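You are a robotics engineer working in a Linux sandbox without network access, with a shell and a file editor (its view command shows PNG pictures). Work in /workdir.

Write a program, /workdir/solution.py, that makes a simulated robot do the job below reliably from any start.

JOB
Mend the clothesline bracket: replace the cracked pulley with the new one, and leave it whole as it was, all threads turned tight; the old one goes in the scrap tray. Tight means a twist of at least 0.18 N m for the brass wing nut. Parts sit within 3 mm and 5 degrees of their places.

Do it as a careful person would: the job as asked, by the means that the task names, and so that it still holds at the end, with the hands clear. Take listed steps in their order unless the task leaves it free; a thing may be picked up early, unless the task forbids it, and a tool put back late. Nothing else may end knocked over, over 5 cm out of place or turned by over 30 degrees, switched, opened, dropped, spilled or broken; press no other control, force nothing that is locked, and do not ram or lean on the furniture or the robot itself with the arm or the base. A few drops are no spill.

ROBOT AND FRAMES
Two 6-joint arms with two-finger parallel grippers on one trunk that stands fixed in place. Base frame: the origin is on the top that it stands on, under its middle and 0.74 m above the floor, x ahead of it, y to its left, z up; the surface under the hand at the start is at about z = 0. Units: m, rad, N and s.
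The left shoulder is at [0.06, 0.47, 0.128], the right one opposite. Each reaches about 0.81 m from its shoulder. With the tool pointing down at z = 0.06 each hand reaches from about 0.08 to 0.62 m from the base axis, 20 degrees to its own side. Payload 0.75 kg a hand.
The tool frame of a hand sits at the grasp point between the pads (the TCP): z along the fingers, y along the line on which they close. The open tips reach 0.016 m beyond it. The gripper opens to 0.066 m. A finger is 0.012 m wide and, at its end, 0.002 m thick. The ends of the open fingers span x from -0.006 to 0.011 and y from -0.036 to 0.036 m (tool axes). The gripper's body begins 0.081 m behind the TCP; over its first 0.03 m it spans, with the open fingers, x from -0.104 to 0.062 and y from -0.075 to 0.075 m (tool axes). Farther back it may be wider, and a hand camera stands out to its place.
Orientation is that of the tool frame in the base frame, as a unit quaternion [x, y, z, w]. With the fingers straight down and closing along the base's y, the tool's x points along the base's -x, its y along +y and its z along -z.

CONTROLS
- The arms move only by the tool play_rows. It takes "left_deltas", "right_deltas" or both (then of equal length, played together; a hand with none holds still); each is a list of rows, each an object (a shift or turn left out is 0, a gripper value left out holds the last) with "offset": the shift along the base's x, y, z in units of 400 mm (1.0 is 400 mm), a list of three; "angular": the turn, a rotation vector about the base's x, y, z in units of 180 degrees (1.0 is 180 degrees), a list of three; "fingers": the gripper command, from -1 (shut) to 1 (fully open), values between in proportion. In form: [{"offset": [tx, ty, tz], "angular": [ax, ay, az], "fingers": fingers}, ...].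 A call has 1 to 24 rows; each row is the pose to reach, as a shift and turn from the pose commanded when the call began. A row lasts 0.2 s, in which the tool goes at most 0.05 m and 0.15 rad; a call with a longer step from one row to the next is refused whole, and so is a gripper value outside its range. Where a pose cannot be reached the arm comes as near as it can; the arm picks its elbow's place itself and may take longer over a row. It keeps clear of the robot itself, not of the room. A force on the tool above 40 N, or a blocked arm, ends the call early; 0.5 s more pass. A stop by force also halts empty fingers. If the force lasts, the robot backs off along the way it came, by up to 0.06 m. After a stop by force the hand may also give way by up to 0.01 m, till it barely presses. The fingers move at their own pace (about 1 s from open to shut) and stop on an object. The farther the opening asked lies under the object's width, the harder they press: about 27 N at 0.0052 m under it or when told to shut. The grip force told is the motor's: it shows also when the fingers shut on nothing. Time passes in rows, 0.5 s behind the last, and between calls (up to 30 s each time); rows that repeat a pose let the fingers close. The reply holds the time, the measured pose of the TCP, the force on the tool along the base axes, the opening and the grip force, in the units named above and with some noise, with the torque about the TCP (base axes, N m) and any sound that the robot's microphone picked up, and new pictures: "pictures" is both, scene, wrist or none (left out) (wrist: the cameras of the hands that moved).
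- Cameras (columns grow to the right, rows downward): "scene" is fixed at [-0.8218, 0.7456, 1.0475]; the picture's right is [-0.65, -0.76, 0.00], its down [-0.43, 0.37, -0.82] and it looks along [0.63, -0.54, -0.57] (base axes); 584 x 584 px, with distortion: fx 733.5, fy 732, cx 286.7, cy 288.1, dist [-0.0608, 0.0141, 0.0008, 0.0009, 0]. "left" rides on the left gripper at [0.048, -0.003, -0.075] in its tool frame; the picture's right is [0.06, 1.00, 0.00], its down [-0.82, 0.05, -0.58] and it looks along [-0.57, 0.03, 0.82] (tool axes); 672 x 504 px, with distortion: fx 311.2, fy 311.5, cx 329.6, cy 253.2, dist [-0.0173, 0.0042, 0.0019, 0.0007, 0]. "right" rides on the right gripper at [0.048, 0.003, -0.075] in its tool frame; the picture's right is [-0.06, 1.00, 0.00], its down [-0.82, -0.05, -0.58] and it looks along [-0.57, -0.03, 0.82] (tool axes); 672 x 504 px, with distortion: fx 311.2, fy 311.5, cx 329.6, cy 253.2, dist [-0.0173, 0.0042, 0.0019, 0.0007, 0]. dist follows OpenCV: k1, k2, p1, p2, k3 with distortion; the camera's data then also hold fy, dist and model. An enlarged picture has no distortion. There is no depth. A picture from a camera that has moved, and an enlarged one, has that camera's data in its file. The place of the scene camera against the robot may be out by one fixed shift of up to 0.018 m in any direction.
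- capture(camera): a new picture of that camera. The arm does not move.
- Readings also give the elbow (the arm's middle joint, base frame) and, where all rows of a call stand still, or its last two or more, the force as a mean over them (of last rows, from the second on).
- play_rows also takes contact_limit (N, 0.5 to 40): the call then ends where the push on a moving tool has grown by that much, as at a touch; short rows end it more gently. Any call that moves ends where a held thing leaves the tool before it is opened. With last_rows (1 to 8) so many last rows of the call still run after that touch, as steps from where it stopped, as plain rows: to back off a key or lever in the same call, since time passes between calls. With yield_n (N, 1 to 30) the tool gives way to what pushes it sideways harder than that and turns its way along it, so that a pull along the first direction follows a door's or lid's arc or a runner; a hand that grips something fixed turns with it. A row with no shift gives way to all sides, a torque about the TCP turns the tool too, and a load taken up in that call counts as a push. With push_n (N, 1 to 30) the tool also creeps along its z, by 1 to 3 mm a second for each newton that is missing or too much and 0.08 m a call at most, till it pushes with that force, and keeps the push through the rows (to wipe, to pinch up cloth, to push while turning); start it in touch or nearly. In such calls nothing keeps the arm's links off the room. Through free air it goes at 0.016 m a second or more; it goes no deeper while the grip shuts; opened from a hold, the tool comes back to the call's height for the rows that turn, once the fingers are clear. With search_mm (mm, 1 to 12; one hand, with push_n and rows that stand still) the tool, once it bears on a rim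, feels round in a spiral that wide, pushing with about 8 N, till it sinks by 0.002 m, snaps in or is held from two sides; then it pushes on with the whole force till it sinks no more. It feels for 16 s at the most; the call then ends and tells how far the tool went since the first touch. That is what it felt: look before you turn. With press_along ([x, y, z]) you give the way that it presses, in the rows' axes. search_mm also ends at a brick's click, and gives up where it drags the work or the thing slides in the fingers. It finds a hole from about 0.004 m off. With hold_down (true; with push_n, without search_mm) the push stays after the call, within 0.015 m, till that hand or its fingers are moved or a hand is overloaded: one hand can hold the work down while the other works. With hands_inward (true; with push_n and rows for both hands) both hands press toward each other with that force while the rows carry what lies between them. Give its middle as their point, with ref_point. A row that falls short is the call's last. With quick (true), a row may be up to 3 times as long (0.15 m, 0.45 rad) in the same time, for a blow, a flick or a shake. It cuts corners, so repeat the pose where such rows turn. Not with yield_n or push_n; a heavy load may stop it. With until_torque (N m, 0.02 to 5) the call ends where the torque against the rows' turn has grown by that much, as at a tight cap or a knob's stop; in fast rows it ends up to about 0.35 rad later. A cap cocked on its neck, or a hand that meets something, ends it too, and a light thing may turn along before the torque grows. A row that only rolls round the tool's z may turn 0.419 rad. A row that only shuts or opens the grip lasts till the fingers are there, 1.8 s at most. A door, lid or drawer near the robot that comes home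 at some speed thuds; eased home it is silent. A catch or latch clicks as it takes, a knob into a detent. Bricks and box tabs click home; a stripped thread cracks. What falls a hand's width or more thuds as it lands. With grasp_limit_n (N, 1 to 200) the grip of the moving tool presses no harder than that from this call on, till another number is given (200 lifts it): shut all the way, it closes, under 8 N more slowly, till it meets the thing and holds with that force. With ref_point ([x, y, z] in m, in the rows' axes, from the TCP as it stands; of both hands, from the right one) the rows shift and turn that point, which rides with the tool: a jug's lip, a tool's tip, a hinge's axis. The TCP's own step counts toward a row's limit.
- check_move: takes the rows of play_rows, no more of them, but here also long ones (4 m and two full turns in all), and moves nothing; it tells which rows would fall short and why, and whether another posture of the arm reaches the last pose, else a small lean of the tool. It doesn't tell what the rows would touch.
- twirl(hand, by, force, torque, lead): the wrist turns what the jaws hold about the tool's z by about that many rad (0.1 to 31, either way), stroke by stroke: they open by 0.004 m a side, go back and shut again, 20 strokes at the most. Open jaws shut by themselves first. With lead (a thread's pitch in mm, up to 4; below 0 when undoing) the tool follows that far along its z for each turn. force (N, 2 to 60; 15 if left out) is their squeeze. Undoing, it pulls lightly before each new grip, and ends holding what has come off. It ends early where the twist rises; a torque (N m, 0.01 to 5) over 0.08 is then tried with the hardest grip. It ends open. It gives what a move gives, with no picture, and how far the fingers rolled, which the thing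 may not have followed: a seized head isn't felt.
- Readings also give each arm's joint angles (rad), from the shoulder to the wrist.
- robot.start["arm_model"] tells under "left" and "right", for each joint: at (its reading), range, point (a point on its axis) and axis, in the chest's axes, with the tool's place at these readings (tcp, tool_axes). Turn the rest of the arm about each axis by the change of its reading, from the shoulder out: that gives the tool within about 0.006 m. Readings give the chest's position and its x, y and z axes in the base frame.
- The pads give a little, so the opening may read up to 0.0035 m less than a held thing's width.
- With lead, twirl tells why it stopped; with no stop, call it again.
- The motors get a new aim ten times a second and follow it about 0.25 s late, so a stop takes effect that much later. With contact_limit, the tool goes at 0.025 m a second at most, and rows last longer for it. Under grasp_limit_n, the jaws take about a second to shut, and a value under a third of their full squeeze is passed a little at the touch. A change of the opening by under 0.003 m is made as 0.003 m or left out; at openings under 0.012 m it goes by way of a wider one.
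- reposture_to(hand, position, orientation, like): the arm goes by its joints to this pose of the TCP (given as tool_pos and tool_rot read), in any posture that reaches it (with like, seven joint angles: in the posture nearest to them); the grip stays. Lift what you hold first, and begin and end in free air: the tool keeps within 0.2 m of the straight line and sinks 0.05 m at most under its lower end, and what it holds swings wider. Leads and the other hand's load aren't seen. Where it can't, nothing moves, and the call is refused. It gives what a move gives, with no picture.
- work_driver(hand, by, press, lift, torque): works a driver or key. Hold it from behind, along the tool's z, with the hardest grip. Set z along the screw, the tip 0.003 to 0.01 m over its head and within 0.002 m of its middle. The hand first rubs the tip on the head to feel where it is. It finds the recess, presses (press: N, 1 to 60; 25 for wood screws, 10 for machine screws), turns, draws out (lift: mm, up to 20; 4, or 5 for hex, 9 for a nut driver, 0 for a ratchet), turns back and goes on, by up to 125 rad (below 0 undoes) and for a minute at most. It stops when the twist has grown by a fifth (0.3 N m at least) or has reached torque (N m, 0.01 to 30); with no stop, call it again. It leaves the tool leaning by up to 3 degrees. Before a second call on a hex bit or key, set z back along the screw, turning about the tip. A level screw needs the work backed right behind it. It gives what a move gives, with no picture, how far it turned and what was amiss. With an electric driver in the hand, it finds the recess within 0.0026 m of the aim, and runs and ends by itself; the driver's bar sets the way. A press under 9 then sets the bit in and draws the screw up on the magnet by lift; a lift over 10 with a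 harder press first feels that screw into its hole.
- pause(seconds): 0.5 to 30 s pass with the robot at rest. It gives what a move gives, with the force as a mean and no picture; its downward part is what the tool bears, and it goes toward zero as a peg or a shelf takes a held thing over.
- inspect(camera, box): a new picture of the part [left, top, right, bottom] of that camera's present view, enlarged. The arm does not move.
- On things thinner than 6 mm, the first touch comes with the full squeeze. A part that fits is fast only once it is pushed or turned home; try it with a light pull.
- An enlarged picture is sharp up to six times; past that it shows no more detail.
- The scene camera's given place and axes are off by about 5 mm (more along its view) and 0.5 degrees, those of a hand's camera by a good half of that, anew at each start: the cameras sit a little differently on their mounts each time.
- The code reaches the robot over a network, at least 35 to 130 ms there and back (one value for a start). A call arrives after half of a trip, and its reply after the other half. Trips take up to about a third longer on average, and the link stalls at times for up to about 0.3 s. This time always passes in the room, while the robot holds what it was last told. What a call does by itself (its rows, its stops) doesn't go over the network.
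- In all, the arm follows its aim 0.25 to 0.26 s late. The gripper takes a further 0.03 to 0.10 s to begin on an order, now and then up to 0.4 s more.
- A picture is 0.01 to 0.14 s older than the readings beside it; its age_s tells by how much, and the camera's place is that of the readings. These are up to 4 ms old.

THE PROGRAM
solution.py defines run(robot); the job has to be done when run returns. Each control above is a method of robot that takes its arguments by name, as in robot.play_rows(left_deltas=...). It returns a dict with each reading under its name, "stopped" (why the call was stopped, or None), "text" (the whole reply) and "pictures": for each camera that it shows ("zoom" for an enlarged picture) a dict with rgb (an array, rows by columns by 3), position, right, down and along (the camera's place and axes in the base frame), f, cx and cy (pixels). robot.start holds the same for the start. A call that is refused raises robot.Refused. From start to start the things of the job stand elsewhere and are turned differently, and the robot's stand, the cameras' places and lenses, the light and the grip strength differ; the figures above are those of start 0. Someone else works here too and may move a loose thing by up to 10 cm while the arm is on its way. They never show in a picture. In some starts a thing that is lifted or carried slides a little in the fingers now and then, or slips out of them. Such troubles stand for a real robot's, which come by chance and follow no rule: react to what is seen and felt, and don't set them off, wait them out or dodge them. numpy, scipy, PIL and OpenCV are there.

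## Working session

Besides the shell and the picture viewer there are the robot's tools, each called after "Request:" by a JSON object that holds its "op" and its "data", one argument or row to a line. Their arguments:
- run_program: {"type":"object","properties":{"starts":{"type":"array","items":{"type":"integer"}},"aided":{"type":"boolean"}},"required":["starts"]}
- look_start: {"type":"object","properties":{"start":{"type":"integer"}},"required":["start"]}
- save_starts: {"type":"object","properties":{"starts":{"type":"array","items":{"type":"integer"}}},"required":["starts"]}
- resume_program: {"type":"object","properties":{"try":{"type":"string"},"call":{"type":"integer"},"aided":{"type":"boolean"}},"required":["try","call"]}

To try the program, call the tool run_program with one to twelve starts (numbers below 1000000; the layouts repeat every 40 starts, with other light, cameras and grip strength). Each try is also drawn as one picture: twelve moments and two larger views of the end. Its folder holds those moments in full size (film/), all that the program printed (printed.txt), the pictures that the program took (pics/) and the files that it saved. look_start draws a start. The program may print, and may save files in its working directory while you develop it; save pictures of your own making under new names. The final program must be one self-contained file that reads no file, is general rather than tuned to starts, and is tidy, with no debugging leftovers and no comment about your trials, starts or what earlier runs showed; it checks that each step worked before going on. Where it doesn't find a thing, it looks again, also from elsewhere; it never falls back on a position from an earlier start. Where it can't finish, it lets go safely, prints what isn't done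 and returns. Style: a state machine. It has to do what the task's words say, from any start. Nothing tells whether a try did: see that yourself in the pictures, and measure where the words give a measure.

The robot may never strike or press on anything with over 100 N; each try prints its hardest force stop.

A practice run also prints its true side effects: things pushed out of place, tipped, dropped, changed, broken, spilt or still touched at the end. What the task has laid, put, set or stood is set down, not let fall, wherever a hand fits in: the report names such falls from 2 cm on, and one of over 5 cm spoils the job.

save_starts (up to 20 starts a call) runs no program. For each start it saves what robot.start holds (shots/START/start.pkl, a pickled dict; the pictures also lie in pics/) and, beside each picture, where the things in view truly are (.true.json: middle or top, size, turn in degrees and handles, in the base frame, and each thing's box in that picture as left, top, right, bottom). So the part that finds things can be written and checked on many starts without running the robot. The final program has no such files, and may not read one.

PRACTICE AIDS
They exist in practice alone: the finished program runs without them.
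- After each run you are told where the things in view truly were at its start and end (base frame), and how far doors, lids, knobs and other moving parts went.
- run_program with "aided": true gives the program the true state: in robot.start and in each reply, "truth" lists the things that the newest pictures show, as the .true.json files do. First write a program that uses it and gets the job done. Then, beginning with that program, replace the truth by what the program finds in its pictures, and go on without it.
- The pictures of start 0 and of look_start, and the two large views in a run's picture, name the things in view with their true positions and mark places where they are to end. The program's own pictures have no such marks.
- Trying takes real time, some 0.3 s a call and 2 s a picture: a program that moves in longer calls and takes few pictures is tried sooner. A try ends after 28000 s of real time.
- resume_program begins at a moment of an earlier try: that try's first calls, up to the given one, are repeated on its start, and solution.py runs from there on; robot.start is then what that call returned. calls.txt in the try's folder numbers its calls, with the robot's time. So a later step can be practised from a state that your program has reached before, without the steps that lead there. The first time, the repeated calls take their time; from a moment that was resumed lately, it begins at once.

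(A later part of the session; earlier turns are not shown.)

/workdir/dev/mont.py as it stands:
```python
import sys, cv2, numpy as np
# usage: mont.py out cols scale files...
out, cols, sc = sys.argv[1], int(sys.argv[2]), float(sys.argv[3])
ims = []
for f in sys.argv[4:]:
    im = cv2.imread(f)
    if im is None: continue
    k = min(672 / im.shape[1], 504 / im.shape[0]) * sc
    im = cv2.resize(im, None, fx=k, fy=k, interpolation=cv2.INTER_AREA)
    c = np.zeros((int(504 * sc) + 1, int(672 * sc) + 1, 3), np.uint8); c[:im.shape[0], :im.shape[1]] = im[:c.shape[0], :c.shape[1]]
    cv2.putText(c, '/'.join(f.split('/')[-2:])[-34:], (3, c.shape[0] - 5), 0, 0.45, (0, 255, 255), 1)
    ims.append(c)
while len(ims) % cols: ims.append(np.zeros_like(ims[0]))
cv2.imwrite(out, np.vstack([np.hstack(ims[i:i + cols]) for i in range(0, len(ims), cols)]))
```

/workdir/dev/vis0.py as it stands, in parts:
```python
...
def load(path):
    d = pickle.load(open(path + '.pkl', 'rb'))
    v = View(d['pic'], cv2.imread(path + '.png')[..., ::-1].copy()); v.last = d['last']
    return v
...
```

```bash
cd /workdir/runs/009_start0; ls . pics | head -80; cut -c1-260 dbg.txt
```

```text
.:
calls.txt
dbg.txt
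film
film.png
log.pkl
paa.pkl
paa.png
pab.pkl
pab.png
pah.pkl
pah.png
paz.pkl
paz.png
pba.pkl
pba.png
pbb.pkl
pbb.png
pbh.pkl
pbh.png
pbz.pkl
pbz.png
pics
printed.txt
s0.pkl
s0.png
s1.pkl
s1.png
s2.pkl
s2.png
s3.pkl
s3.png
solution.py
u0.pkl
u0.png
u1.pkl
u1.png
u2.pkl
u2.png

pics:
161_zoom.json
161_zoom.png
163_right.json
163_right.png
164_zoom.json
164_zoom.png
167_zoom.json
167_zoom.png
179_right.json
179_right.png
180_zoom.json
180_zoom.png
183_right.json
183_right.png
297_zoom.json
297_zoom.png
308_right.json
308_right.png
309_zoom.json
309_zoom.png
311_right.json
311_right.png
314_right.json
314_right.png
315_zoom.json
315_zoom.png
317_right.json
317_right.png
318_zoom.json
318_zoom.png
True
  snap u0 [('brass wing n', [0.195, -0.015, 0.099], -90.0, 0), ('brass wing n', [0.194, -0.2, 0.124], 66.0, 2)]
  snap u1 [('brass wing n', [0.195, -0.015, 0.099], -90.0, 0), ('brass wing n', [0.194, -0.2, 0.143], 66.0, 2)]
  snap u2 [('brass wing n', [0.195, -0.015, 0.099], -90.0, 0), ('brass wing n', [0.194, -0.2, 0.143], 66.0, 2)]
  snap pah [('brass wing n', [0.195, -0.015, 0.099], -90.0, 0), ('brass wing n', [0.293, -0.262, 0.046], 67.0, 2)]
fine 1 t 249.4 p [ 0.2877 -0.2671  0.02  ] err [-1.4 -0.9 -2.8] j7 -0.894 F [0.0, 0.7, -1.1] T [0.07, -0.07, -0.08] w 0.0124 g 26.9 None {}
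down t 250.4 p [ 0.2882 -0.2667  0.02  ] err None j7 -0.894 F [-0.7, 0.1, 0.3] T [-0.05, 0.06, -0.01] w 0.0124 g 26.8 None {}
down t 251.5 p [ 0.2893 -0.266   0.0203] err None j7 -0.894 F [-0.2, -0.6, 1.8] T [-0.04, 0.1, -0.05] w 0.0124 g 27.0 None {}
down t 252.5 p [ 0.2893 -0.266   0.0202] err None j7 -0.894 F [-1.7, -1.3, 6.7] T [-0.09, 0.14, -0.01] w 0.0124 g 26.8 None {}
down t 253.5 p [ 0.2896 -0.2658  0.0199] err None j7 -0.894 F [-2.3, -1.6, 14.8] T [-0.17, 0.17, -0.01] w 0.0124 g 27.2 None {}
down t 254.5 p [ 0.2897 -0.2651  0.0185] err None j7 -0.894 F [-3.2, -2.5, 15.9] T [-0.19, 0.18, 0.01] w 0.0126 g 26.8 None {}
down t 255.5 p [ 0.2896 -0.265   0.0169] err None j7 -0.894 F [-4.0, -1.7, 16.5] T [-0.15, 0.19, 0.0] w 0.0126 g 27.4 None {}
grip t 257.8 p [ 0.2895 -0.2648  0.0169] err None j7 -0.894 F [-0.7, 0.5, 0.2] T [0.01, -0.03, -0.05] w 0.0396 g 0.0 None {}
  snap paa [('brass wing n', [0.195, -0.015, 0.099], -90.0, 0), ('brass wing n', [0.29, -0.263, 0.011], 68.0, 0)]
  snap paz [('brass wing n', [0.195, -0.015, 0.099], -90.0, 0), ('brass wing n', [0.29, -0.263, 0.011], 68.0, 0)]
  snap pab [('brass wing n', [0.195, -0.015, 0.099], -90.0, 0), ('brass wing n', [0.29, -0.263, 0.011], 68.0, 0)]
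grip t 265.1 p [ 0.2014 -0.0218  0.1518] err None j7 -0.312 F [0.0, 0.6, 0.5] T [-0.05, 0.08, 0.02] w 0.0456 g 0.1 None {}
fine 1 t 273.7 p [ 0.1963 -0.0224  0.1077] err [-0.7 -0.9  0.2] j7 2.817 F [-0.6, -1.6, -1.1] T [0.0, 0.06, -0.04] w 0.0456 g 0.1 None {}
grip t 275.1 p [ 0.1967 -0.0209  0.1077] err None j7 2.817 F [1.5, 3.9, 0.2] T [-0.05, 0.15, -0.01] w 0.0132 g 27.2 None {}
break t 275.9 p [ 0.1967 -0.0209  0.1077] err None j7 2.779 F [2.0, 7.6, 0.0] T [-0.1, -0.06, -0.15] w 0.0132 g 27.4 None {}
break t 276.8 p [ 0.1966 -0.0209  0.1077] err None j7 2.723 F [1.2, 6.6, -0.1] T [-0.15, -0.04, -0.12] w 0.0132 g 27.4 None {}
break t 277.6 p [ 0.1966 -0.0209  0.1077] err None j7 2.677 F [1.5, 6.2, 0.0] T [-0.08, -0.02, -0.14] w 0.0132 g 26.9 None {}
break t 278.4 p [ 0.1965 -0.0209  0.1077] err None j7 2.621 F [0.9, 4.6, -0.4] T [-0.07, -0.04, -0.11] w 0.0132 g 26.6 None {}
break t 279.2 p [ 0.1964 -0.0209  0.1077] err None j7 2.571 F [1.6, 4.7, -0.5] T [-0.05, 0.0, -0.12] w 0.0132 g 27.1 None {}
break t 280.3 p [ 0.1964 -0.0209  0.1078] err None j7 2.517 F [-0.1, 0.4, 0.0] T [0.1, -0.1, -0.09] w 0.0132 g 26.9 None {}
break t 281.1 p [ 0.1963 -0.0209  0.1078] err None j7 2.47 F [0.8, 2.9, 0.4] T [-0.08, -0.06, -0.07] w 0.0132 g 26.9 None {}
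break t 281.9 p [ 0.1963 -0.021   0.1078] err None j7 2.417 F [-0.1, 0.9, 0.2] T [-0.07, 0.01, -0.09] w 0.0132 g 26.9 None {}
break t 282.8 p [ 0.1962 -0.021   0.1079] err None j7 2.363 F [-2.1, -2.6, -2.3] T [0.1, -0.14, -0.11] w 0.0132 g 26.8 None {}
break t 283.6 p [ 0.1962 -0.021   0.1079] err None j7 2.316 F [0.0, 3.1, -0.4] T [-0.05, -0.09, -0.14] w 0.0132 g 26.9 None {}
break t 284.4 p [ 0.1962 -0.021   0.1079] err None j7 2.262 F [0.6, 3.5, 0.0] T [-0.1, -0.03, -0.1] w 0.0132 g 27.4 None {}
break t 285.3 p [ 0.1962 -0.021   0.1079] err None j7 2.215 F [1.1, 1.0, -0.6] T [0.01, -0.12, -0.12] w 0.0132 g 27.3 None {}
break t 286.1 p [ 0.1962 -0.021   0.1079] err None j7 2.166 F [-0.5, 2.1, 0.9] T [-0.05, -0.1, -0.11] w 0.0132 g 26.7 None {}
break t 287.0 p [ 0.1962 -0.021   0.1079] err None j7 2.112 F [-0.5, 1.6, -0.2] T [0.0, -0.13, -0.11] w 0.0132 g 26.7 None {}
break t 287.8 p [ 0.1961 -0.0211  0.108 ] err None j7 2.059 F [-0.2, 2.5, -0.2] T [-0.02, -0.1, -0.08] w 0.0132 g 26.5 None {}
break t 288.6 p [ 0.1961 -0.0211  0.108 ] err None j7 2.011 F [0.9, 2.5, -0.2] T [0.04, -0.08, -0.1] w 0.0132 g 26.8 None {}
grip t 291.8 p [ 0.1975 -0.0227  0.1124] err None j7 -0.34 F [-2.2, -7.0, -2.3] T [0.06, 0.03, -0.11] w 0.0464 g 0.1 None {}
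fine 0 t 297.3 p [ 0.2006 -0.021   0.1022] err [ 3.6  0.5 -5.8] j7 2.829 F [0.7, 2.8, -1.4] T [0.08, -0.06, 0.03] w 0.0464 g 0.0 None {}
grip t 298.7 p [ 0.1976 -0.0198  0.1018] err None j7 2.829 F [0.7, 5.7, 0.3] T [-0.14, 0.08, 0.01] w 0.0236 g 27.4 None {}
grip t 302.6 p [ 0.169  -0.0144  0.1086] err None j7 0.356 F [-3.4, 5.1, -0.7] T [0.13, 0.04, 0.13] w 0.0444 g 0.1 None {}
fine 0 t 308.1 p [ 0.1987 -0.0175  0.1053] err [ 1.7  4.  -3.2] j7 2.812 F [2.1, 6.3, -1.5] T [0.07, 0.01, -0.04] w 0.0476 g 0.1 None {'stops so far': '1, the hardest at 53 N'}
grip t 309.5 p [ 0.197  -0.0163  0.1052] err None j7 2.81 F [1.1, 7.5, -0.6] T [-0.11, 0.07, 0.0] w 0.0116 g 26.9 None {'stops so far': '1, the hardest at 53 N'}
grip t 313.4 p [ 0.1994 -0.0218  0.1114] err None j7 -0.33 F [-2.1, -8.1, -1.6] T [-0.07, 0.02, -0.05] w 0.0462 g 0.0 None {'stops so far': '1, the hardest at 53 N'}
fine 0 t 318.8 p [ 0.1995 -0.0205  0.1036] err [ 2.5  1.  -5.4] j7 2.827 F [1.1, 4.0, 0.4] T [0.01, 0.02, -0.02] w 0.0462 g 0.0 None {'stops so far': '1, the hardest at 53 N'}
grip t 320.2 p [ 0.1974 -0.0195  0.1038] err None j7 2.827 F [-0.8, 1.5, -0.1] T [0.1, -0.08, -0.05] w 0.0236 g 26.8 None {'stops so far': '1, the hardest at 53 N'}
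grip t 323.3 p [ 0.1944 -0.0203  0.106 ] err None j7 1.564 F [0.9, 1.9, 0.8] T [-0.03, 0.04, 0.09] w 0.0464 g 0.0 None {'stops so far': '1, the hardest at 53 N'}
fine 0 t 327.9 p [ 0.1965 -0.0175  0.1039] err [-0.5  4.  -5.6] j7 2.827 F [2.7, 6.8, -0.5] T [0.03, 0.01, -0.01] w 0.0464 g 0.1 None {'stops so far': '1, the hardest at 53 N'}
grip t 329.3 p [ 0.1962 -0.0188  0.104 ] err None j7 2.826 F [0.2, 2.6, -0.6] T [-0.13, 0.03, -0.01] w 0.0236 g 27.7 None {'stops so far': '1, the hardest at 53 N'}
grip t 332.7 p [ 0.1949 -0.0201  0.106 ] err None j7 1.721 F [0.9, 1.0, 1.8] T [-0.06, -0.01, 0.03] w 0.0456 g 0.1 None {'stops so far': '1, the hardest at 53 N'}
fine 0 t 337.3 p [ 0.1964 -0.0186  0.1041] err [-0.6  2.9 -5.9] j7 2.819 F [1.8, 4.5, -0.9] T [0.09, -0.07, -0.01] w 0.0456 g 0.2 None {'stops so far': '1, the hardest at 53 N'}
grip t 339.0 p [ 0.1964 -0.018   0.1044] err None j7 2.819 F [1.8, 4.8, 1.5] T [-0.05, 0.09, 0.09] w 0.0316 g 26.7 None {'stops so far': '1, the hardest at 53 N'}
grip t 342.5 p [ 0.213  -0.0204  0.1077] err None j7 1.136 F [0.6, 1.7, -0.5] T [0.06, -0.06, -0.03] w 0.046 g 0.0 None {'stops so far': '1, the hardest at 53 N'}
fine 0 t 347.4 p [ 0.1996 -0.0188  0.1056] err [ 2.6  2.7 -4.9] j7 2.826 F [1.7, 5.8, -0.8] T [-0.02, -0.03, -0.02] w 0.046 g 0.2 None {'stops so far': '1, the hardest at 53 N'}
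grip t 349.0 p [ 0.1971 -0.0193  0.1055] err None j7 2.826 F [0.8, 4.8, 0.0] T [-0.13, -0.01, 0.01] w 0.0126 g 27.2 None {'stops so far': '1, the hardest at 53 N'}
grip t 352.6 p [ 0.1982 -0.0203  0.1098] err None j7 -0.314 F [-1.6, -7.0, -1.7] T [0.06, 0.0, -0.09] w 0.0464 g 0.1 None {'stops so far': '1, the hardest at 53 N'}
fine 0 t 358.1 p [ 0.1997 -0.0204  0.1049] err [ 2.7  1.1 -6.1] j7 2.829 F [1.9, 4.7, -0.8] T [0.09, 0.0, -0.01] w 0.0464 g 0.1 None {'stops so far': '1, the hardest at 53 N'}
grip t 359.7 p [ 0.1971 -0.0195  0.105 ] err None j7 2.829 F [1.4, 6.7, 0.3] T [-0.12, 0.12, 0.02] w 0.0124 g 26.9 None {'stops so far': '1, the hardest at 53 N'}
grip t 363.5 p [ 0.1973 -0.0222  0.1081] err None j7 -0.302 F [-2.0, -6.0, -1.0] T [-0.07, 0.01, -0.07] w 0.0464 g 0.1 None {'stops so far': '1, the hardest at 53 N'}
fine 0 t 369.0 p [ 0.2002 -0.0203  0.1053] err [ 3.2  1.2 -6.2] j7 2.827 F [1.0, 4.2, -0.8] T [0.05, 0.03, -0.02] w 0.0464 g 0.0 None {'stops so far': '1, the hardest at 53 N'}
grip t 370.6 p [ 0.1971 -0.0192  0.1054] err None j7 2.827 F [1.3, 8.6, 0.5] T [-0.15, 0.08, 0.01] w 0.0124 g 27.3 None {'stops so far': '1, the hardest at 53 N'}
grip t 374.2 p [ 0.1975 -0.0229  0.1069] err None j7 -0.307 F [-1.4, -2.5, -1.8] T [-0.07, 0.08, -0.1] w 0.0464 g 0.0 None {'stops so far': '1, the hardest at 53 N'}
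fine 0 t 379.6 p [ 0.2006 -0.0204  0.1051] err [ 3.6  1.1 -6.9] j7 2.829 F [2.3, 8.0, 0.0] T [-0.03, 0.06, 0.08] w 0.0464 g 0.0 None {'stops so far': '1, the hardest at 53 N'}
grip t 381.3 p [ 0.1968 -0.0207  0.1055] err None j7 2.829 F [0.1, 2.0, 0.1] T [0.03, 0.07, 0.04] w 0.0124 g 27.1 None {'stops so far': '1, the hardest at 53 N'}
grip t 385.3 p [ 0.1972 -0.0224  0.1066] err None j7 -0.309 F [0.0, 1.1, 0.5] T [-0.06, 0.08, 0.0] w 0.0464 g 0.0 None {'stops so far': '1, the hardest at 53 N'}
fine 0 t 390.8 p [ 0.1995 -0.0201  0.1052] err [ 2.5  1.4 -7.3] j7 2.826 F [3.2, 9.9, 0.0] T [-0.1, -0.04, 0.0] w 0.0464 g 0.1 None {'stops so far': '1, the hardest at 53 N'}
grip t 392.4 p [ 0.1969 -0.0201  0.1054] err None j7 2.827 F [1.7, 7.6, 1.0] T [-0.12, 0.15, -0.01] w 0.0124 g 27.4 None {'stops so far': '1, the hardest at 53 N'}
grip t 396.4 p [ 0.1972 -0.0231  0.1067] err None j7 -0.309 F [0.8, 0.4, 0.9] T [-0.07, 0.06, 0.0] w 0.0464 g 0.1 None {'stops so far': '1, the hardest at 53 N'}
fine 0 t 401.9 p [ 0.1997 -0.0215  0.1061] err [ 2.7  0.  -6.9] j7 2.826 F [0.2, 0.2, -2.1] T [0.1, -0.06, 0.03] w 0.0464 g 0.1 None {'stops so far': '1, the hardest at 53 N'}
grip t 403.5 p [ 0.1971 -0.0208  0.1063] err None j7 2.826 F [0.9, 5.1, -0.1] T [-0.13, 0.1, -0.03] w 0.0124 g 26.7 None {'stops so far': '1, the hardest at 53 N'}
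pull 11 t 406.8 p [ 0.1968 -0.0227  0.1089] err None j7 -0.307 F [-4.9, -7.2, -14.9] T [0.16, -0.08, -0.11] w 0.0124 g 27.3 None {'stops so far': '1, the hardest at 53 N'}
grip t 409.4 p [ 0.198  -0.0201  0.1083] err None j7 -0.314 F [1.2, 4.9, 0.2] T [-0.05, 0.04, -0.08] w 0.0464 g 0.1 None {'stops so far': '1, the hardest at 53 N'}
fine 0 t 414.9 p [ 0.1997 -0.0199  0.1083] err [ 2.7  1.6 -5.2] j7 2.831 F [3.2, 9.2, -1.0] T [-0.1, -0.02, -0.02] w 0.0464 g 0.1 None {'stops so far': '1, the hardest at 53 N'}
grip t 416.5 p [ 0.1968 -0.0208  0.1085] err None j7 2.831 F [-0.4, 1.8, -0.2] T [-0.02, 0.07, -0.01] w 0.0124 g 26.9 None {'stops so far': '1, the hardest at 53 N'}
pull 12 t 419.8 p [ 0.1966 -0.0223  0.1099] err None j7 -0.307 F [-4.3, -7.9, -10.0] T [0.15, -0.11, -0.11] w 0.0124 g 26.8 None {'stops so far': '1, the hardest at 53 N'}
grip t 422.3 p [ 0.1978 -0.02    0.1098] err None j7 -0.307 F [1.2, 4.0, -0.1] T [-0.06, 0.06, -0.06] w 0.0464 g 0.0 None {'stops so far': '1, the hardest at 53 N'}
fine 0 t 427.7 p [ 0.2    -0.0205  0.1078] err [ 3.   1.  -6.2] j7 2.831 F [2.5, 7.2, 0.2] T [-0.05, 0.01, 0.02] w 0.0464 g 0.0 None {'stops so far': '1, the hardest at 53 N'}
grip t 429.3 p [ 0.1969 -0.02    0.107 ] err None j7 2.831 F [0.3, 5.5, 0.9] T [-0.05, 0.11, -0.01] w 0.0124 g 27.2 None {'stops so far': '1, the hardest at 53 N'}
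pull 13 t 432.6 p [ 0.1965 -0.0237  0.1089] err None j7 -0.3 F [-3.1, -6.6, -9.4] T [0.19, 0.0, -0.16] w 0.0124 g 27.0 None {'stops so far': '1, the hardest at 53 N'}
grip t 435.2 p [ 0.1976 -0.0212  0.1087] err None j7 -0.307 F [1.2, 5.1, -0.7] T [-0.07, 0.03, -0.12] w 0.0464 g 0.0 None {'stops so far': '1, the hardest at 53 N'}
fine 0 t 440.7 p [ 0.1996 -0.0211  0.1085] err [ 2.6  0.4 -6. ] j7 2.829 F [0.2, 1.5, -1.3] T [0.02, 0.06, 0.05] w 0.0464 g 0.0 None {'stops so far': '1, the hardest at 53 N'}
grip t 442.3 p [ 0.1969 -0.0194  0.1089] err None j7 2.829 F [2.3, 7.2, 0.0] T [-0.13, 0.08, 0.0] w 0.0124 g 26.7 None {'stops so far': '1, the hardest at 53 N'}
pull 14 t 445.8 p [ 0.1985 -0.022   0.1209] err None j7 -0.309 F [-2.2, -4.9, -2.7] T [0.06, -0.01, -0.08] w 0.0124 g 26.8 None {'stops so far': '1, the hardest at 53 N'}
  snap pbh [('brass wing n', [0.289, -0.2, 0.049], -69.0, 6), ('brass wing n', [0.29, -0.263, 0.011], 68.0, 0)]
fine 1 t 457.0 p [ 0.2885 -0.2089  0.0194] err [-0.6 -2.7 -3.4] j7 -0.764 F [-1.0, -1.6, -3.2] T [0.04, -0.05, 0.06] w 0.0124 g 26.4 None {'stops so far': '1, the hardest at 53 N'}
down t 458.0 p [ 0.289  -0.2086  0.0196] err None j7 -0.764 F [-0.6, -1.2, 0.2] T [-0.11, 0.06, 0.07] w 0.0124 g 27.5 None {'stops so far': '1, the hardest at 53 N'}
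down t 459.1 p [ 0.2898 -0.2076  0.0195] err None j7 -0.764 F [0.2, -1.5, 1.2] T [-0.05, 0.02, 0.09] w 0.0124 g 27.5 None {'stops so far': '1, the hardest at 53 N'}
down t 460.1 p [ 0.2907 -0.2065  0.0193] err None j7 -0.763 F [-1.2, -2.1, 2.1] T [-0.07, 0.0, 0.02] w 0.0124 g 27.0 None {'stops so far': '1, the hardest at 53 N'}
down t 461.1 p [ 0.2915 -0.2055  0.0172] err None j7 -0.763 F [0.5, 0.8, 1.3] T [-0.06, 0.01, 0.05] w 0.0124 g 26.7 None {'stops so far': '1, the hardest at 53 N'}
down t 462.2 p [ 0.2914 -0.2056  0.017 ] err None j7 -0.763 F [0.9, -0.9, 7.3] T [-0.14, 0.13, 0.02] w 0.0124 g 27.5 None {'stops so far': '1, the hardest at 53 N'}
down t 463.2 p [ 0.2914 -0.2056  0.017 ] err None j7 -0.763 F [-0.9, -2.6, 12.3] T [-0.24, 0.2, 0.05] w 0.0124 g 26.7 None {'stops so far': '1, the hardest at 53 N'}
grip t 465.0 p [ 0.2917 -0.2056  0.0172] err None j7 -0.764 F [-0.3, -0.3, -0.8] T [0.03, -0.09, 0.0] w 0.0404 g 0.1 None {'stops so far': '1, the hardest at 53 N'}
  snap pba [('brass wing n', [0.291, -0.197, 0.011], -69.0, 0), ('brass wing n', [0.29, -0.263, 0.011], 68.0, 0)]
  snap pbz [('brass wing n', [0.291, -0.197, 0.011], -69.0, 0), ('brass wing n', [0.29, -0.263, 0.011], 68.0, 0)]
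  snap pbb [('brass wing n', [0.291, -0.197, 0.011], -69.0, 0), ('brass wing n', [0.29, -0.263, 0.011], 68.0, 0)]
  snap s0 [('brass wing n', [0.291, -0.197, 0.011], -69.0, 0), ('brass wing n', [0.29, -0.263, 0.011], 68.0, 0)]
  snap s1 [('brass wing n', [0.291, -0.197, 0.011], -69.0, 0), ('brass wing n', [0.29, -0.263, 0.011], 68.0, 0)]
  snap s2 [('brass wing n', [0.291, -0.197, 0.011], -69.0, 0), ('brass wing n', [0.29, -0.263, 0.011], 68.0, 0)]
  snap s3 [('brass wing n', [0.291, -0.197, 0.011], -69.0, 0), ('brass wing n', [0.29, -0.263, 0.011], 68.0, 0)]
```

```bash
cd /workdir/runs/009_start0; python ../../dev/mont.py /workdir/pics/v.png 4 0.6 u0.png u1.png u2.png pah.png paa.png paz.png pab.png pbh.png s0.png s1.png s2.png s3.png; python - <<'E'
import pickle
L=pickle.load(open('log.pkl','rb'))
for n,name,k,d in L['log'][:3]: print(n,name,d['text'][:1500]); print()
for n,name,k,d in L['log']:
    if d.get('stopped'): print(n,name,d['text'][:1500])
E
```

```text
1 play_rows time: 238.5
left_tool_pos: [0.2488, 0.4018, 0.2865]
left_tool_rot: [0.0, 1.0, -0.009, 0.001]
left_force: [0.3, 0.4, 0.4]
left_torque: [0.02, 0.05, -0.01]
left_width: 0.066
left_grip_force: 0.0
left_joint angles: [0.33, -0.506, 0.0, 1.852, 0.017, 1.787, 0.333]
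left_elbow: [-0.0278, 0.5, 0.4191]
right_tool_pos: [0.1935, -0.2043, 0.1326]
right_tool_rot: [-0.706, 0.707, 0.006, -0.041]
right_force: [-1.4, -0.3, -4.1]
right_torque: [0.09, 0.04, -0.05]
right_width: 0.0124
right_grip_force: 26.9
right_joint angles: [1.082, -0.099, 0.0, 2.012, 0.037, 1.304, -0.501]
right_elbow: [0.074, -0.4442, 0.4319]
right joints allow a turn about the tool's z of: [3.491, -2.443]
chest position: [0.0001, 0.0001, 0.1282]
chest axes: [[1.0, 0.0, 0.0], [0.0, 1.0, 0.0], [0.0, 0.0, 1.0]]

2 inspect 2.01 times; it has an f, cx and cy of its own

3 play_rows time: 239.7
left_tool_pos: [0.2488, 0.4018, 0.2865]
left_tool_rot: [0.0, 1.0, -0.009, 0.001]
left_force: [-0.6, -0.3, -0.9]
left_torque: [0.03, 0.02, 0.0]
left_width: 0.066
left_grip_force: 0.0
left_joint angles: [0.33, -0.506, 0.0, 1.852, 0.017, 1.787, 0.333]
left_elbow: [-0.0278, 0.5, 0.4191]
right_tool_pos: [0.1937, -0.2037, 0.1526]
right_tool_rot: [0.707, -0.706, -0.006, 0.041]
right_force: [-0.4, -0.5, -2.6]
right_torque: [0.09, -0.01, 0.02]
right_width: 0.0124
right_grip_force: 27.5
right_joint angles: [1.082, -0.117, 0.0, 1.963, 0.037, 1.372, -0.501]
right_elbow: [0.0711, -0.449, 0.4331]
right joints allow a turn about the tool's z of: [3.491, -2.443]
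chest position: [0.0001, 0.0001, 0.1282]
chest axes: [[1.0, 0.0, 0.0], [0.0, 1.0, 0.0], [0.0, 0.0, 1.0]]

50 play_rows time: 301.0
left_tool_pos: [0.2488, 0.4018, 0.2865]
left_tool_rot: [0.0, 1.0, -0.009, 0.001]
left_force: [0.4, 0.0, -0.2]
left_torque: [0.01, 0.0, 0.02]
left_width: 0.066
left_grip_force: 0.0
left_joint angles: [0.33, -0.506, 0.0, 1.852, 0.017, 1.787, 0.333]
left_elbow: [-0.0278, 0.5, 0.4191]
right_tool_pos: [0.1844, -0.0233, 0.108]
right_tool_rot: [-0.436, 0.898, -0.017, -0.065]
right_force: [-0.2, 1.0, 2.0]
right_torque: [-0.01, -0.01, 0.11]
right_width: 0.0
right_grip_force: 21.0
right_joint angles: [1.269, 0.485, 0.0, 1.286, 0.072, 1.487, 0.354]
right_elbow: [0.1171, -0.2862, 0.3662]
right joints allow a turn about the tool's z of: [2.618, -3.316]
chest position: [0.0001, 0.0001, 0.1282]
chest axes: [[1.0, 0.0, 0.0], [0.0, 1.0, 0.0], [0.0, 0.0, 1.0]]
stopped in row 7 (right hand): the held thing left the tool; the commanded pose is now the measured one
52 play_rows time: 304.9
left_tool_pos: [0.2488, 0.4017, 0.2865]
left_tool_rot: [0.0, 1.0, -0.009, 0.001]
left_force: [0.4, -0.7, 0.9]
left_torque: [-0.02, -0.03, 0.0]
left_width: 0.066
left_grip_force: 0.1
left_joint angles: [0.33, -0.506, 0.0, 1.852, 0.017, 1.787, 0.333]
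left_elbow: [-0.0278, 0.5, 0.4191]
right_tool_pos: [0.1715, 0.0002, 0.1078]
right_tool_rot: [0.722, 0.689, -0.045, -0.032]
right_force: [-3.8, -6.7, -1.6]
right_torque: [-0.08, -0.04, -0.07]
right_width: 0.0476
right_grip_force: 0.0
right_joint angles: [1.295, 0.504, 0.0, 1.253, 0.103, 1.431, 2.896]
right_elbow: [0.1141, -0.28, 0.362]
right hand out of reach, approached as far as the arm can: row 8 (row 8: joint 6 at its end (1 is at the shoulder); short by 0.002 m and 0.419 rad)
right joints allow a turn about the tool's z of: [0.175, -5.934]
chest position: [0.0001, 0.0001, 0.1282]
chest axes: [[1.0, 0.0, 0.0], [0.0, 1.0, 0.0], [0.0, 0.0, 1.0]]
stops so far: 1, the hardest at 53 N
stopped in row 8 (right hand): the force on the tool passed its limit at 53 N (the readings are from after the stop); the commanded pose is now the measured one
60 play_rows time: 321.9
left_tool_pos: [0.2488, 0.4018, 0.2865]
left_tool_rot: [0.0, 1.0, -0.009, 0.001]
left_force: [-0.5, 0.6, 0.0]
left_torque: [0.02, -0.02, -0.04]
left_width: 0.066
left_grip_force: 0.0
left_joint angles: [0.33, -0.506, 0.0, 1.852, 0.017, 1.787, 0.333]
left_elbow: [-0.0278, 0.5, 0.4191]
right_tool_pos: [0.1941, -0.0208, 0.1061]
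right_tool_rot: [0.157, 0.987, -0.023, -0.035]
right_force: [0.8, 1.0, 3.3]
right_torque: [0.11, 0.07, 0.1]
right_width: 0.0124
right_grip_force: 27.3
right_joint angles: [1.253, 0.461, 0.0, 1.328, 0.065, 1.408, 1.557]
right_elbow: [0.1181, -0.2929, 0.3701]
right joints allow a turn about the tool's z of: [1.396, -4.538]
chest position: [0.0001, 0.0001, 0.1282]
chest axes: [[1.0, 0.0, 0.0], [0.0, 1.0, 0.0], [0.0, 0.0, 1.0]]
stops so far: 1, the hardest at 53 N
stopped in row 4 (right hand): the held thing left the tool; the commanded pose is now the measured one
65 play_rows time: 330.9
left_tool_pos: [0.2488, 0.4018, 0.2865]
left_tool_rot: [0.0, 1.0, -0.009, 0.001]
left_force: [0.9, -0.4, 0.4]
left_torque: [-0.03, 0.02, 0.0]
left_width: 0.066
left_grip_force: 0.0
left_joint angles: [0.33, -0.506, 0.0, 1.852, 0.017, 1.787, 0.333]
left_elbow: [-0.0278, 0.5, 0.4191]
right_tool_pos: [0.1944, -0.0199, 0.1057]
right_tool_rot: [0.238, 0.97, -0.03, -0.037]
right_force: [1.9, 3.4, 4.9]
right_torque: [0.05, 0.06, 0.07]
right_width: 0.0126
right_grip_force: 27.1
right_joint angles: [1.251, 0.469, 0.0, 1.314, 0.07, 1.421, 1.719]
right_elbow: [0.1189, -0.29, 0.3679]
right joints allow a turn about the tool's z of: [1.222, -4.712]
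chest position: [0.0001, 0.0001, 0.1282]
chest axes: [[1.0, 0.0, 0.0], [0.0, 1.0, 0.0], [0.0, 0.0, 1.0]]
stops so far: 1, the hardest at 53 N
stopped in row 4 (right hand): the held thing left the tool; the commanded pose is now the measured one
70 play_rows time: 340.9
left_tool_pos: [0.2488, 0.4018, 0.2865]
left_tool_rot: [0.0, 1.0, -0.009, 0.001]
left_force: [0.1, -0.2, 0.1]
left_torque: [-0.02, 0.0, 0.0]
left_width: 0.066
left_grip_force: 0.0
left_joint angles: [0.33, -0.506, 0.0, 1.852, 0.017, 1.787, 0.333]
left_elbow: [-0.0278, 0.5, 0.4191]
right_tool_pos: [0.2129, -0.0204, 0.1077]
right_tool_rot: [-0.039, 0.999, -0.016, -0.034]
right_force: [0.1, 1.8, 2.0]
right_torque: [-0.04, 0.03, 0.1]
right_width: 0.0024
right_grip_force: 26.9
right_joint angles: [1.222, 0.482, 0.0, 1.29, 0.052, 1.428, 1.133]
right_elbow: [0.126, -0.2901, 0.366]
right joints allow a turn about the tool's z of: [1.92, -4.189]
chest position: [0.0001, 0.0001, 0.1282]
chest axes: [[1.0, 0.0, 0.0], [0.0, 1.0, 0.0], [0.0, 0.0, 1.0]]
stops so far: 1, the hardest at 53 N
stopped in row 5 (right hand): the held thing left the tool; the commanded pose is now the measured one
```

View /workdir/pics/v.png

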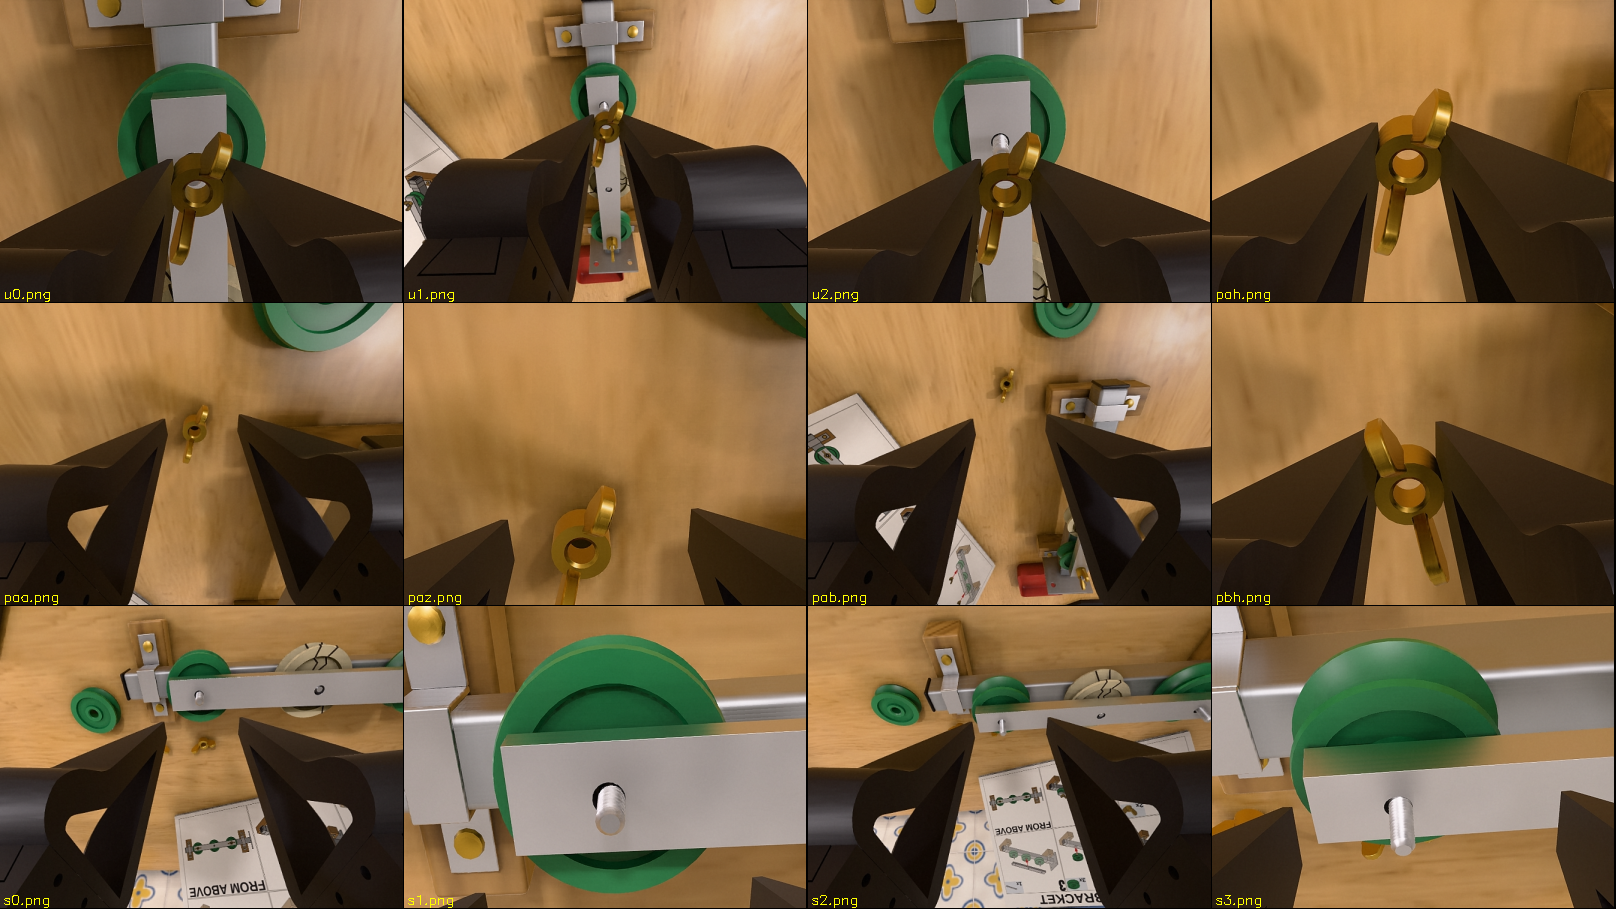

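```bash
cd /workdir; cat dev/am0.py | cut -c1-1800; python - <<'E'
import json,glob,numpy as np
for s in range(40):
    T={}
    for f in sorted(glob.glob(f'shots/{s}/**/*.true.json',recursive=True)):
        d=json.load(open(f))
        for t in (d if isinstance(d,list) else d.get('things',d.get('truth',[]))):
            if 'centre' in t:
                n=t['name']
                if n=='pulley' and t['centre'][2]<0.03: n='new'
                T[n]=t
    f=lambda n:('%6.3f %6.3f %4d'%(*T[n]['centre'][:2],T[n]['yaw'])) if n in T else '      -           '
    print(s,'bar',f('keeper bar'),'| new',f('new')[:13],'| tray',f('scrap tray'),'| leaf',f('leaflet'))
E
```

```text
AM0 = {'left': {'at': [1.08647, 0.55449, 0.0, 0.66323, 0.00192, 1.94726, 1.07879], 'range': [[-3.05433, 3.05433], [-1.81514, 1.22173], [0.0, 0.0], [0.03491, 3.10669], [-3.05433, 3.05433], [-1.8326, 2.19911], [-3.05433, 3.05433]], 'point': [[0.06, 0.47, -0.048], [0.06, 0.47, 0.0], [0.06, 0.47, 0.0], [0.1571, 0.2854, 0.2237], [0.2445, 0.1193, 0.2929], [0.2882, 0.0363, 0.3275], [0.2869, 0.0384, 0.2228]], 'axis': [[0.0, 0.0, -1.0], [0.885, 0.4656, 0.0], [0.0, 0.0, 0.0], [0.885, 0.4656, 0.0], [-0.4369, 0.8304, -0.3458], [0.8853, 0.4651, -0.0018], [0.0124, -0.0199, 0.9997]], 'slides': [False, False, False, False, False, False, False], 'tcp': [0.2858, 0.0403, 0.1278], 'tool_axes': [[-0.9999, 0.0075, 0.0118], [0.0077, 0.9998, 0.0198], [-0.0116, 0.0199, -0.9997]]}, 'right': {'at': [0.86429, 0.03718, 0.0, 1.4282, 0.00227, 1.69594, 0.85643], 'range': [[-3.05433, 3.05433], [-1.81514, 1.22173], [0.0, 0.0], [0.03491, 3.10669], [-3.05433, 3.05433], [-1.8326, 2.19911], [-3.05433, 3.05433]], 'point': [[0.06, -0.47, -0.048], [0.06, -0.47, 0.0], [0.06, -0.47, 0.0], [0.1059, -0.4162, 0.2976], [0.235, -0.265, 0.3186], [0.2995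, -0.1893, 0.3292], [0.298, -0.1907, 0.2244]], 'axis': [[0.0, 0.0, 1.0], [-0.7607, 0.6491, 0.0], [0.0, 0.0, 0.0], [-0.7607, 0.6491, 0.0], [0.6455, 0.7565, 0.1052], [-0.7608, 0.649, 0.0023], [-0.0146, -0.0136, -0.9998]], 'slides': [False, False, False, False, False, False, False], 'tcp': [0.2967, -0.192, 0.1295], 'tool_axes': [[-0.9999, -0.0072, 0.0139], [-0.0074, 0.9999, -0.0135], [-0.0138, -0.0136, -0.9998]]}}
0 bar  0.195 -0.105  -90 | new  0.234 -0.332 | tray  0.230  0.195  -86 | leaf  0.492 -0.034  -73
1 bar  0.195 -0.105  -90 | new  0.233 -0.379 | tray  0.230  0.195  -86 | leaf  0.453 -0.192  -96
2 bar  0.195 -0.105  -90 | new  0.179 -0.377 | tray  0.230  0.195  -86 | leaf  0.419 -0.163  -83
3 bar  0.155  0.055   90 | new  0.235  0.372 | tray  0.120 -0.245   94 | leaf       -           
4 bar  0.105  0.055   90 | new  0.220  0.351 | tray  0.070 -0.245   94 | leaf       -           
5 bar  0.195 -0.105  -90 | new  0.312 -0.244 | tray  0.230  0.195  -86 | leaf  0.487  0.026  -85
6 bar  0.195 -0.105  -90 | new  0.128 -0.328 | tray  0.230  0.195  -86 | leaf  0.563 -0.062  -97
7 bar  0.195 -0.105  -90 | new  0.171 -0.364 | tray  0.230  0.195  -86 | leaf  0.520 -0.047 -106
8 bar  0.195 -0.105  -90 | new  0.068 -0.257 | tray  0.230  0.195  -86 | leaf  0.432 -0.155  -69
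9 bar  0.195 -0.105  -90 | new  0.099 -0.153 | tray  0.230  0.195  -86 | leaf  0.491 -0.160  -71
10 bar  0.195 -0.105  -90 | new  0.272 -0.180 | tray  0.230  0.195  -86 | leaf  0.463 -0.092  -82
11 bar  0.195 -0.105  -90 | new  0.153 -0.347 | tray  0.230  0.195  -86 | leaf  0.440 -0.229  -81
12 bar  0.295 -0.105  -90 | new  0.263 -0.407 | tray  0.330  0.195  -86 | leaf  0.593 -0.068  -82
13 bar  0.155  0.105   90 | new  0.010  0.338 | tray  0.173  0.037  -14 | leaf       -           
14 bar  0.195 -0.105  -90 | new  0.293 -0.192 | tray  0.230  0.195  -86 | leaf  0.493 -0.128  -75
15 bar  0.205  0.105   90 | new  0.160  0.034 | tray  0.170 -0.195   94 | leaf       -           
16 bar  0.195 -0.105  -90 | new  0.247 -0.374 | tray  0.230  0.195  -86 | leaf  0.435 -0.107  -87
17 bar  0.195 -0.105  -90 | new  0.299 -0.315 | tray  0.230  0.195  -86 | leaf  0.521 -0.034 -110
18 bar  0.195 -0.105  -90 | new  0.018 -0.267 | tray  0.230  0.195  -86 | leaf  0.435 -0.160  -75
19 bar  0.195 -0.105  -90 | new  0.234 -0.436 | tray  0.230  0.195  -86 | leaf  0.550 -0.033  -81
20 bar  0.295 -0.105  -90 | new  0.189 -0.351 | tray  0.330  0.195  -86 | leaf  0.584 -0.013  -79
21 bar  0.195 -0.105  -90 | new  0.237 -0.096 | tray  0.230  0.195  -86 | leaf  0.532 -0.120  -81
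22 bar  0.155  0.055   90 | new  0.236  0.277 | tray  0.134  0.027   16 | leaf       -           
23 bar  0.195 -0.005  -90 | new  0.045 -0.121 | tray  0.170 -0.019   34 | leaf  0.435  0.138  -88
24 bar  0.295 -0.005  -90 | new  0.184 -0.207 | tray  0.204 -0.002  154 | leaf  0.538 -0.091  -80
25 bar  0.145 -0.155  -90 | new -0.080 -0.122 | tray       -            | leaf  0.454 -0.245 -103
26 bar  0.105  0.055   90 | new  0.228  0.064 | tray  0.070 -0.245   94 | leaf       -           
27 bar  0.195 -0.105  -90 | new  0.147 -0.093 | tray  0.230  0.195  -86 | leaf  0.428  0.033  -94
28 bar  0.195 -0.105  -90 | new  0.316 -0.228 | tray  0.230  0.195  -86 | leaf  0.540 -0.093  -78
29 bar  0.195 -0.105  -90 | new  0.152 -0.345 | tray  0.230  0.195  -86 | leaf  0.457 -0.045 -102
30 bar  0.295 -0.005  -90 | new  0.265 -0.268 | tray  0.324  0.043  128 | leaf  0.544 -0.020  -94
31 bar  0.195 -0.105  -90 | new  0.297 -0.059 | tray  0.230  0.195  -86 | leaf  0.526 -0.066  -72
32 bar  0.205  0.155   90 | new  0.013  0.207 | tray       -            | leaf       -           
33 bar  0.295 -0.105  -90 | new  0.214 -0.373 | tray  0.330  0.195  -86 | leaf  0.628 -0.004  -81
34 bar  0.205  0.005   90 | new  0.223  0.234 | tray  0.158  0.002 -154 | leaf       -           
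35 bar  0.295 -0.105  -90 | new  0.188  0.025 | tray  0.330  0.195  -86 | leaf  0.590 -0.066 -103
36 bar  0.195 -0.105  -90 | new  0.145 -0.024 | tray  0.230  0.195  -86 | leaf  0.507 -0.201  -75
37 bar  0.295 -0.105  -90 | new  0.110 -0.001 | tray  0.330  0.195  -86 | leaf  0.552 -0.226  -75
38 bar  0.195 -0.105  -90 | new  0.045 -0.296 | tray  0.230  0.195  -86 | leaf  0.478 -0.198  -80
39 bar  0.195 -0.105  -90 | new  0.052 -0.305 | tray  0.230  0.195  -86 | leaf  0.540 -0.059 -101
```

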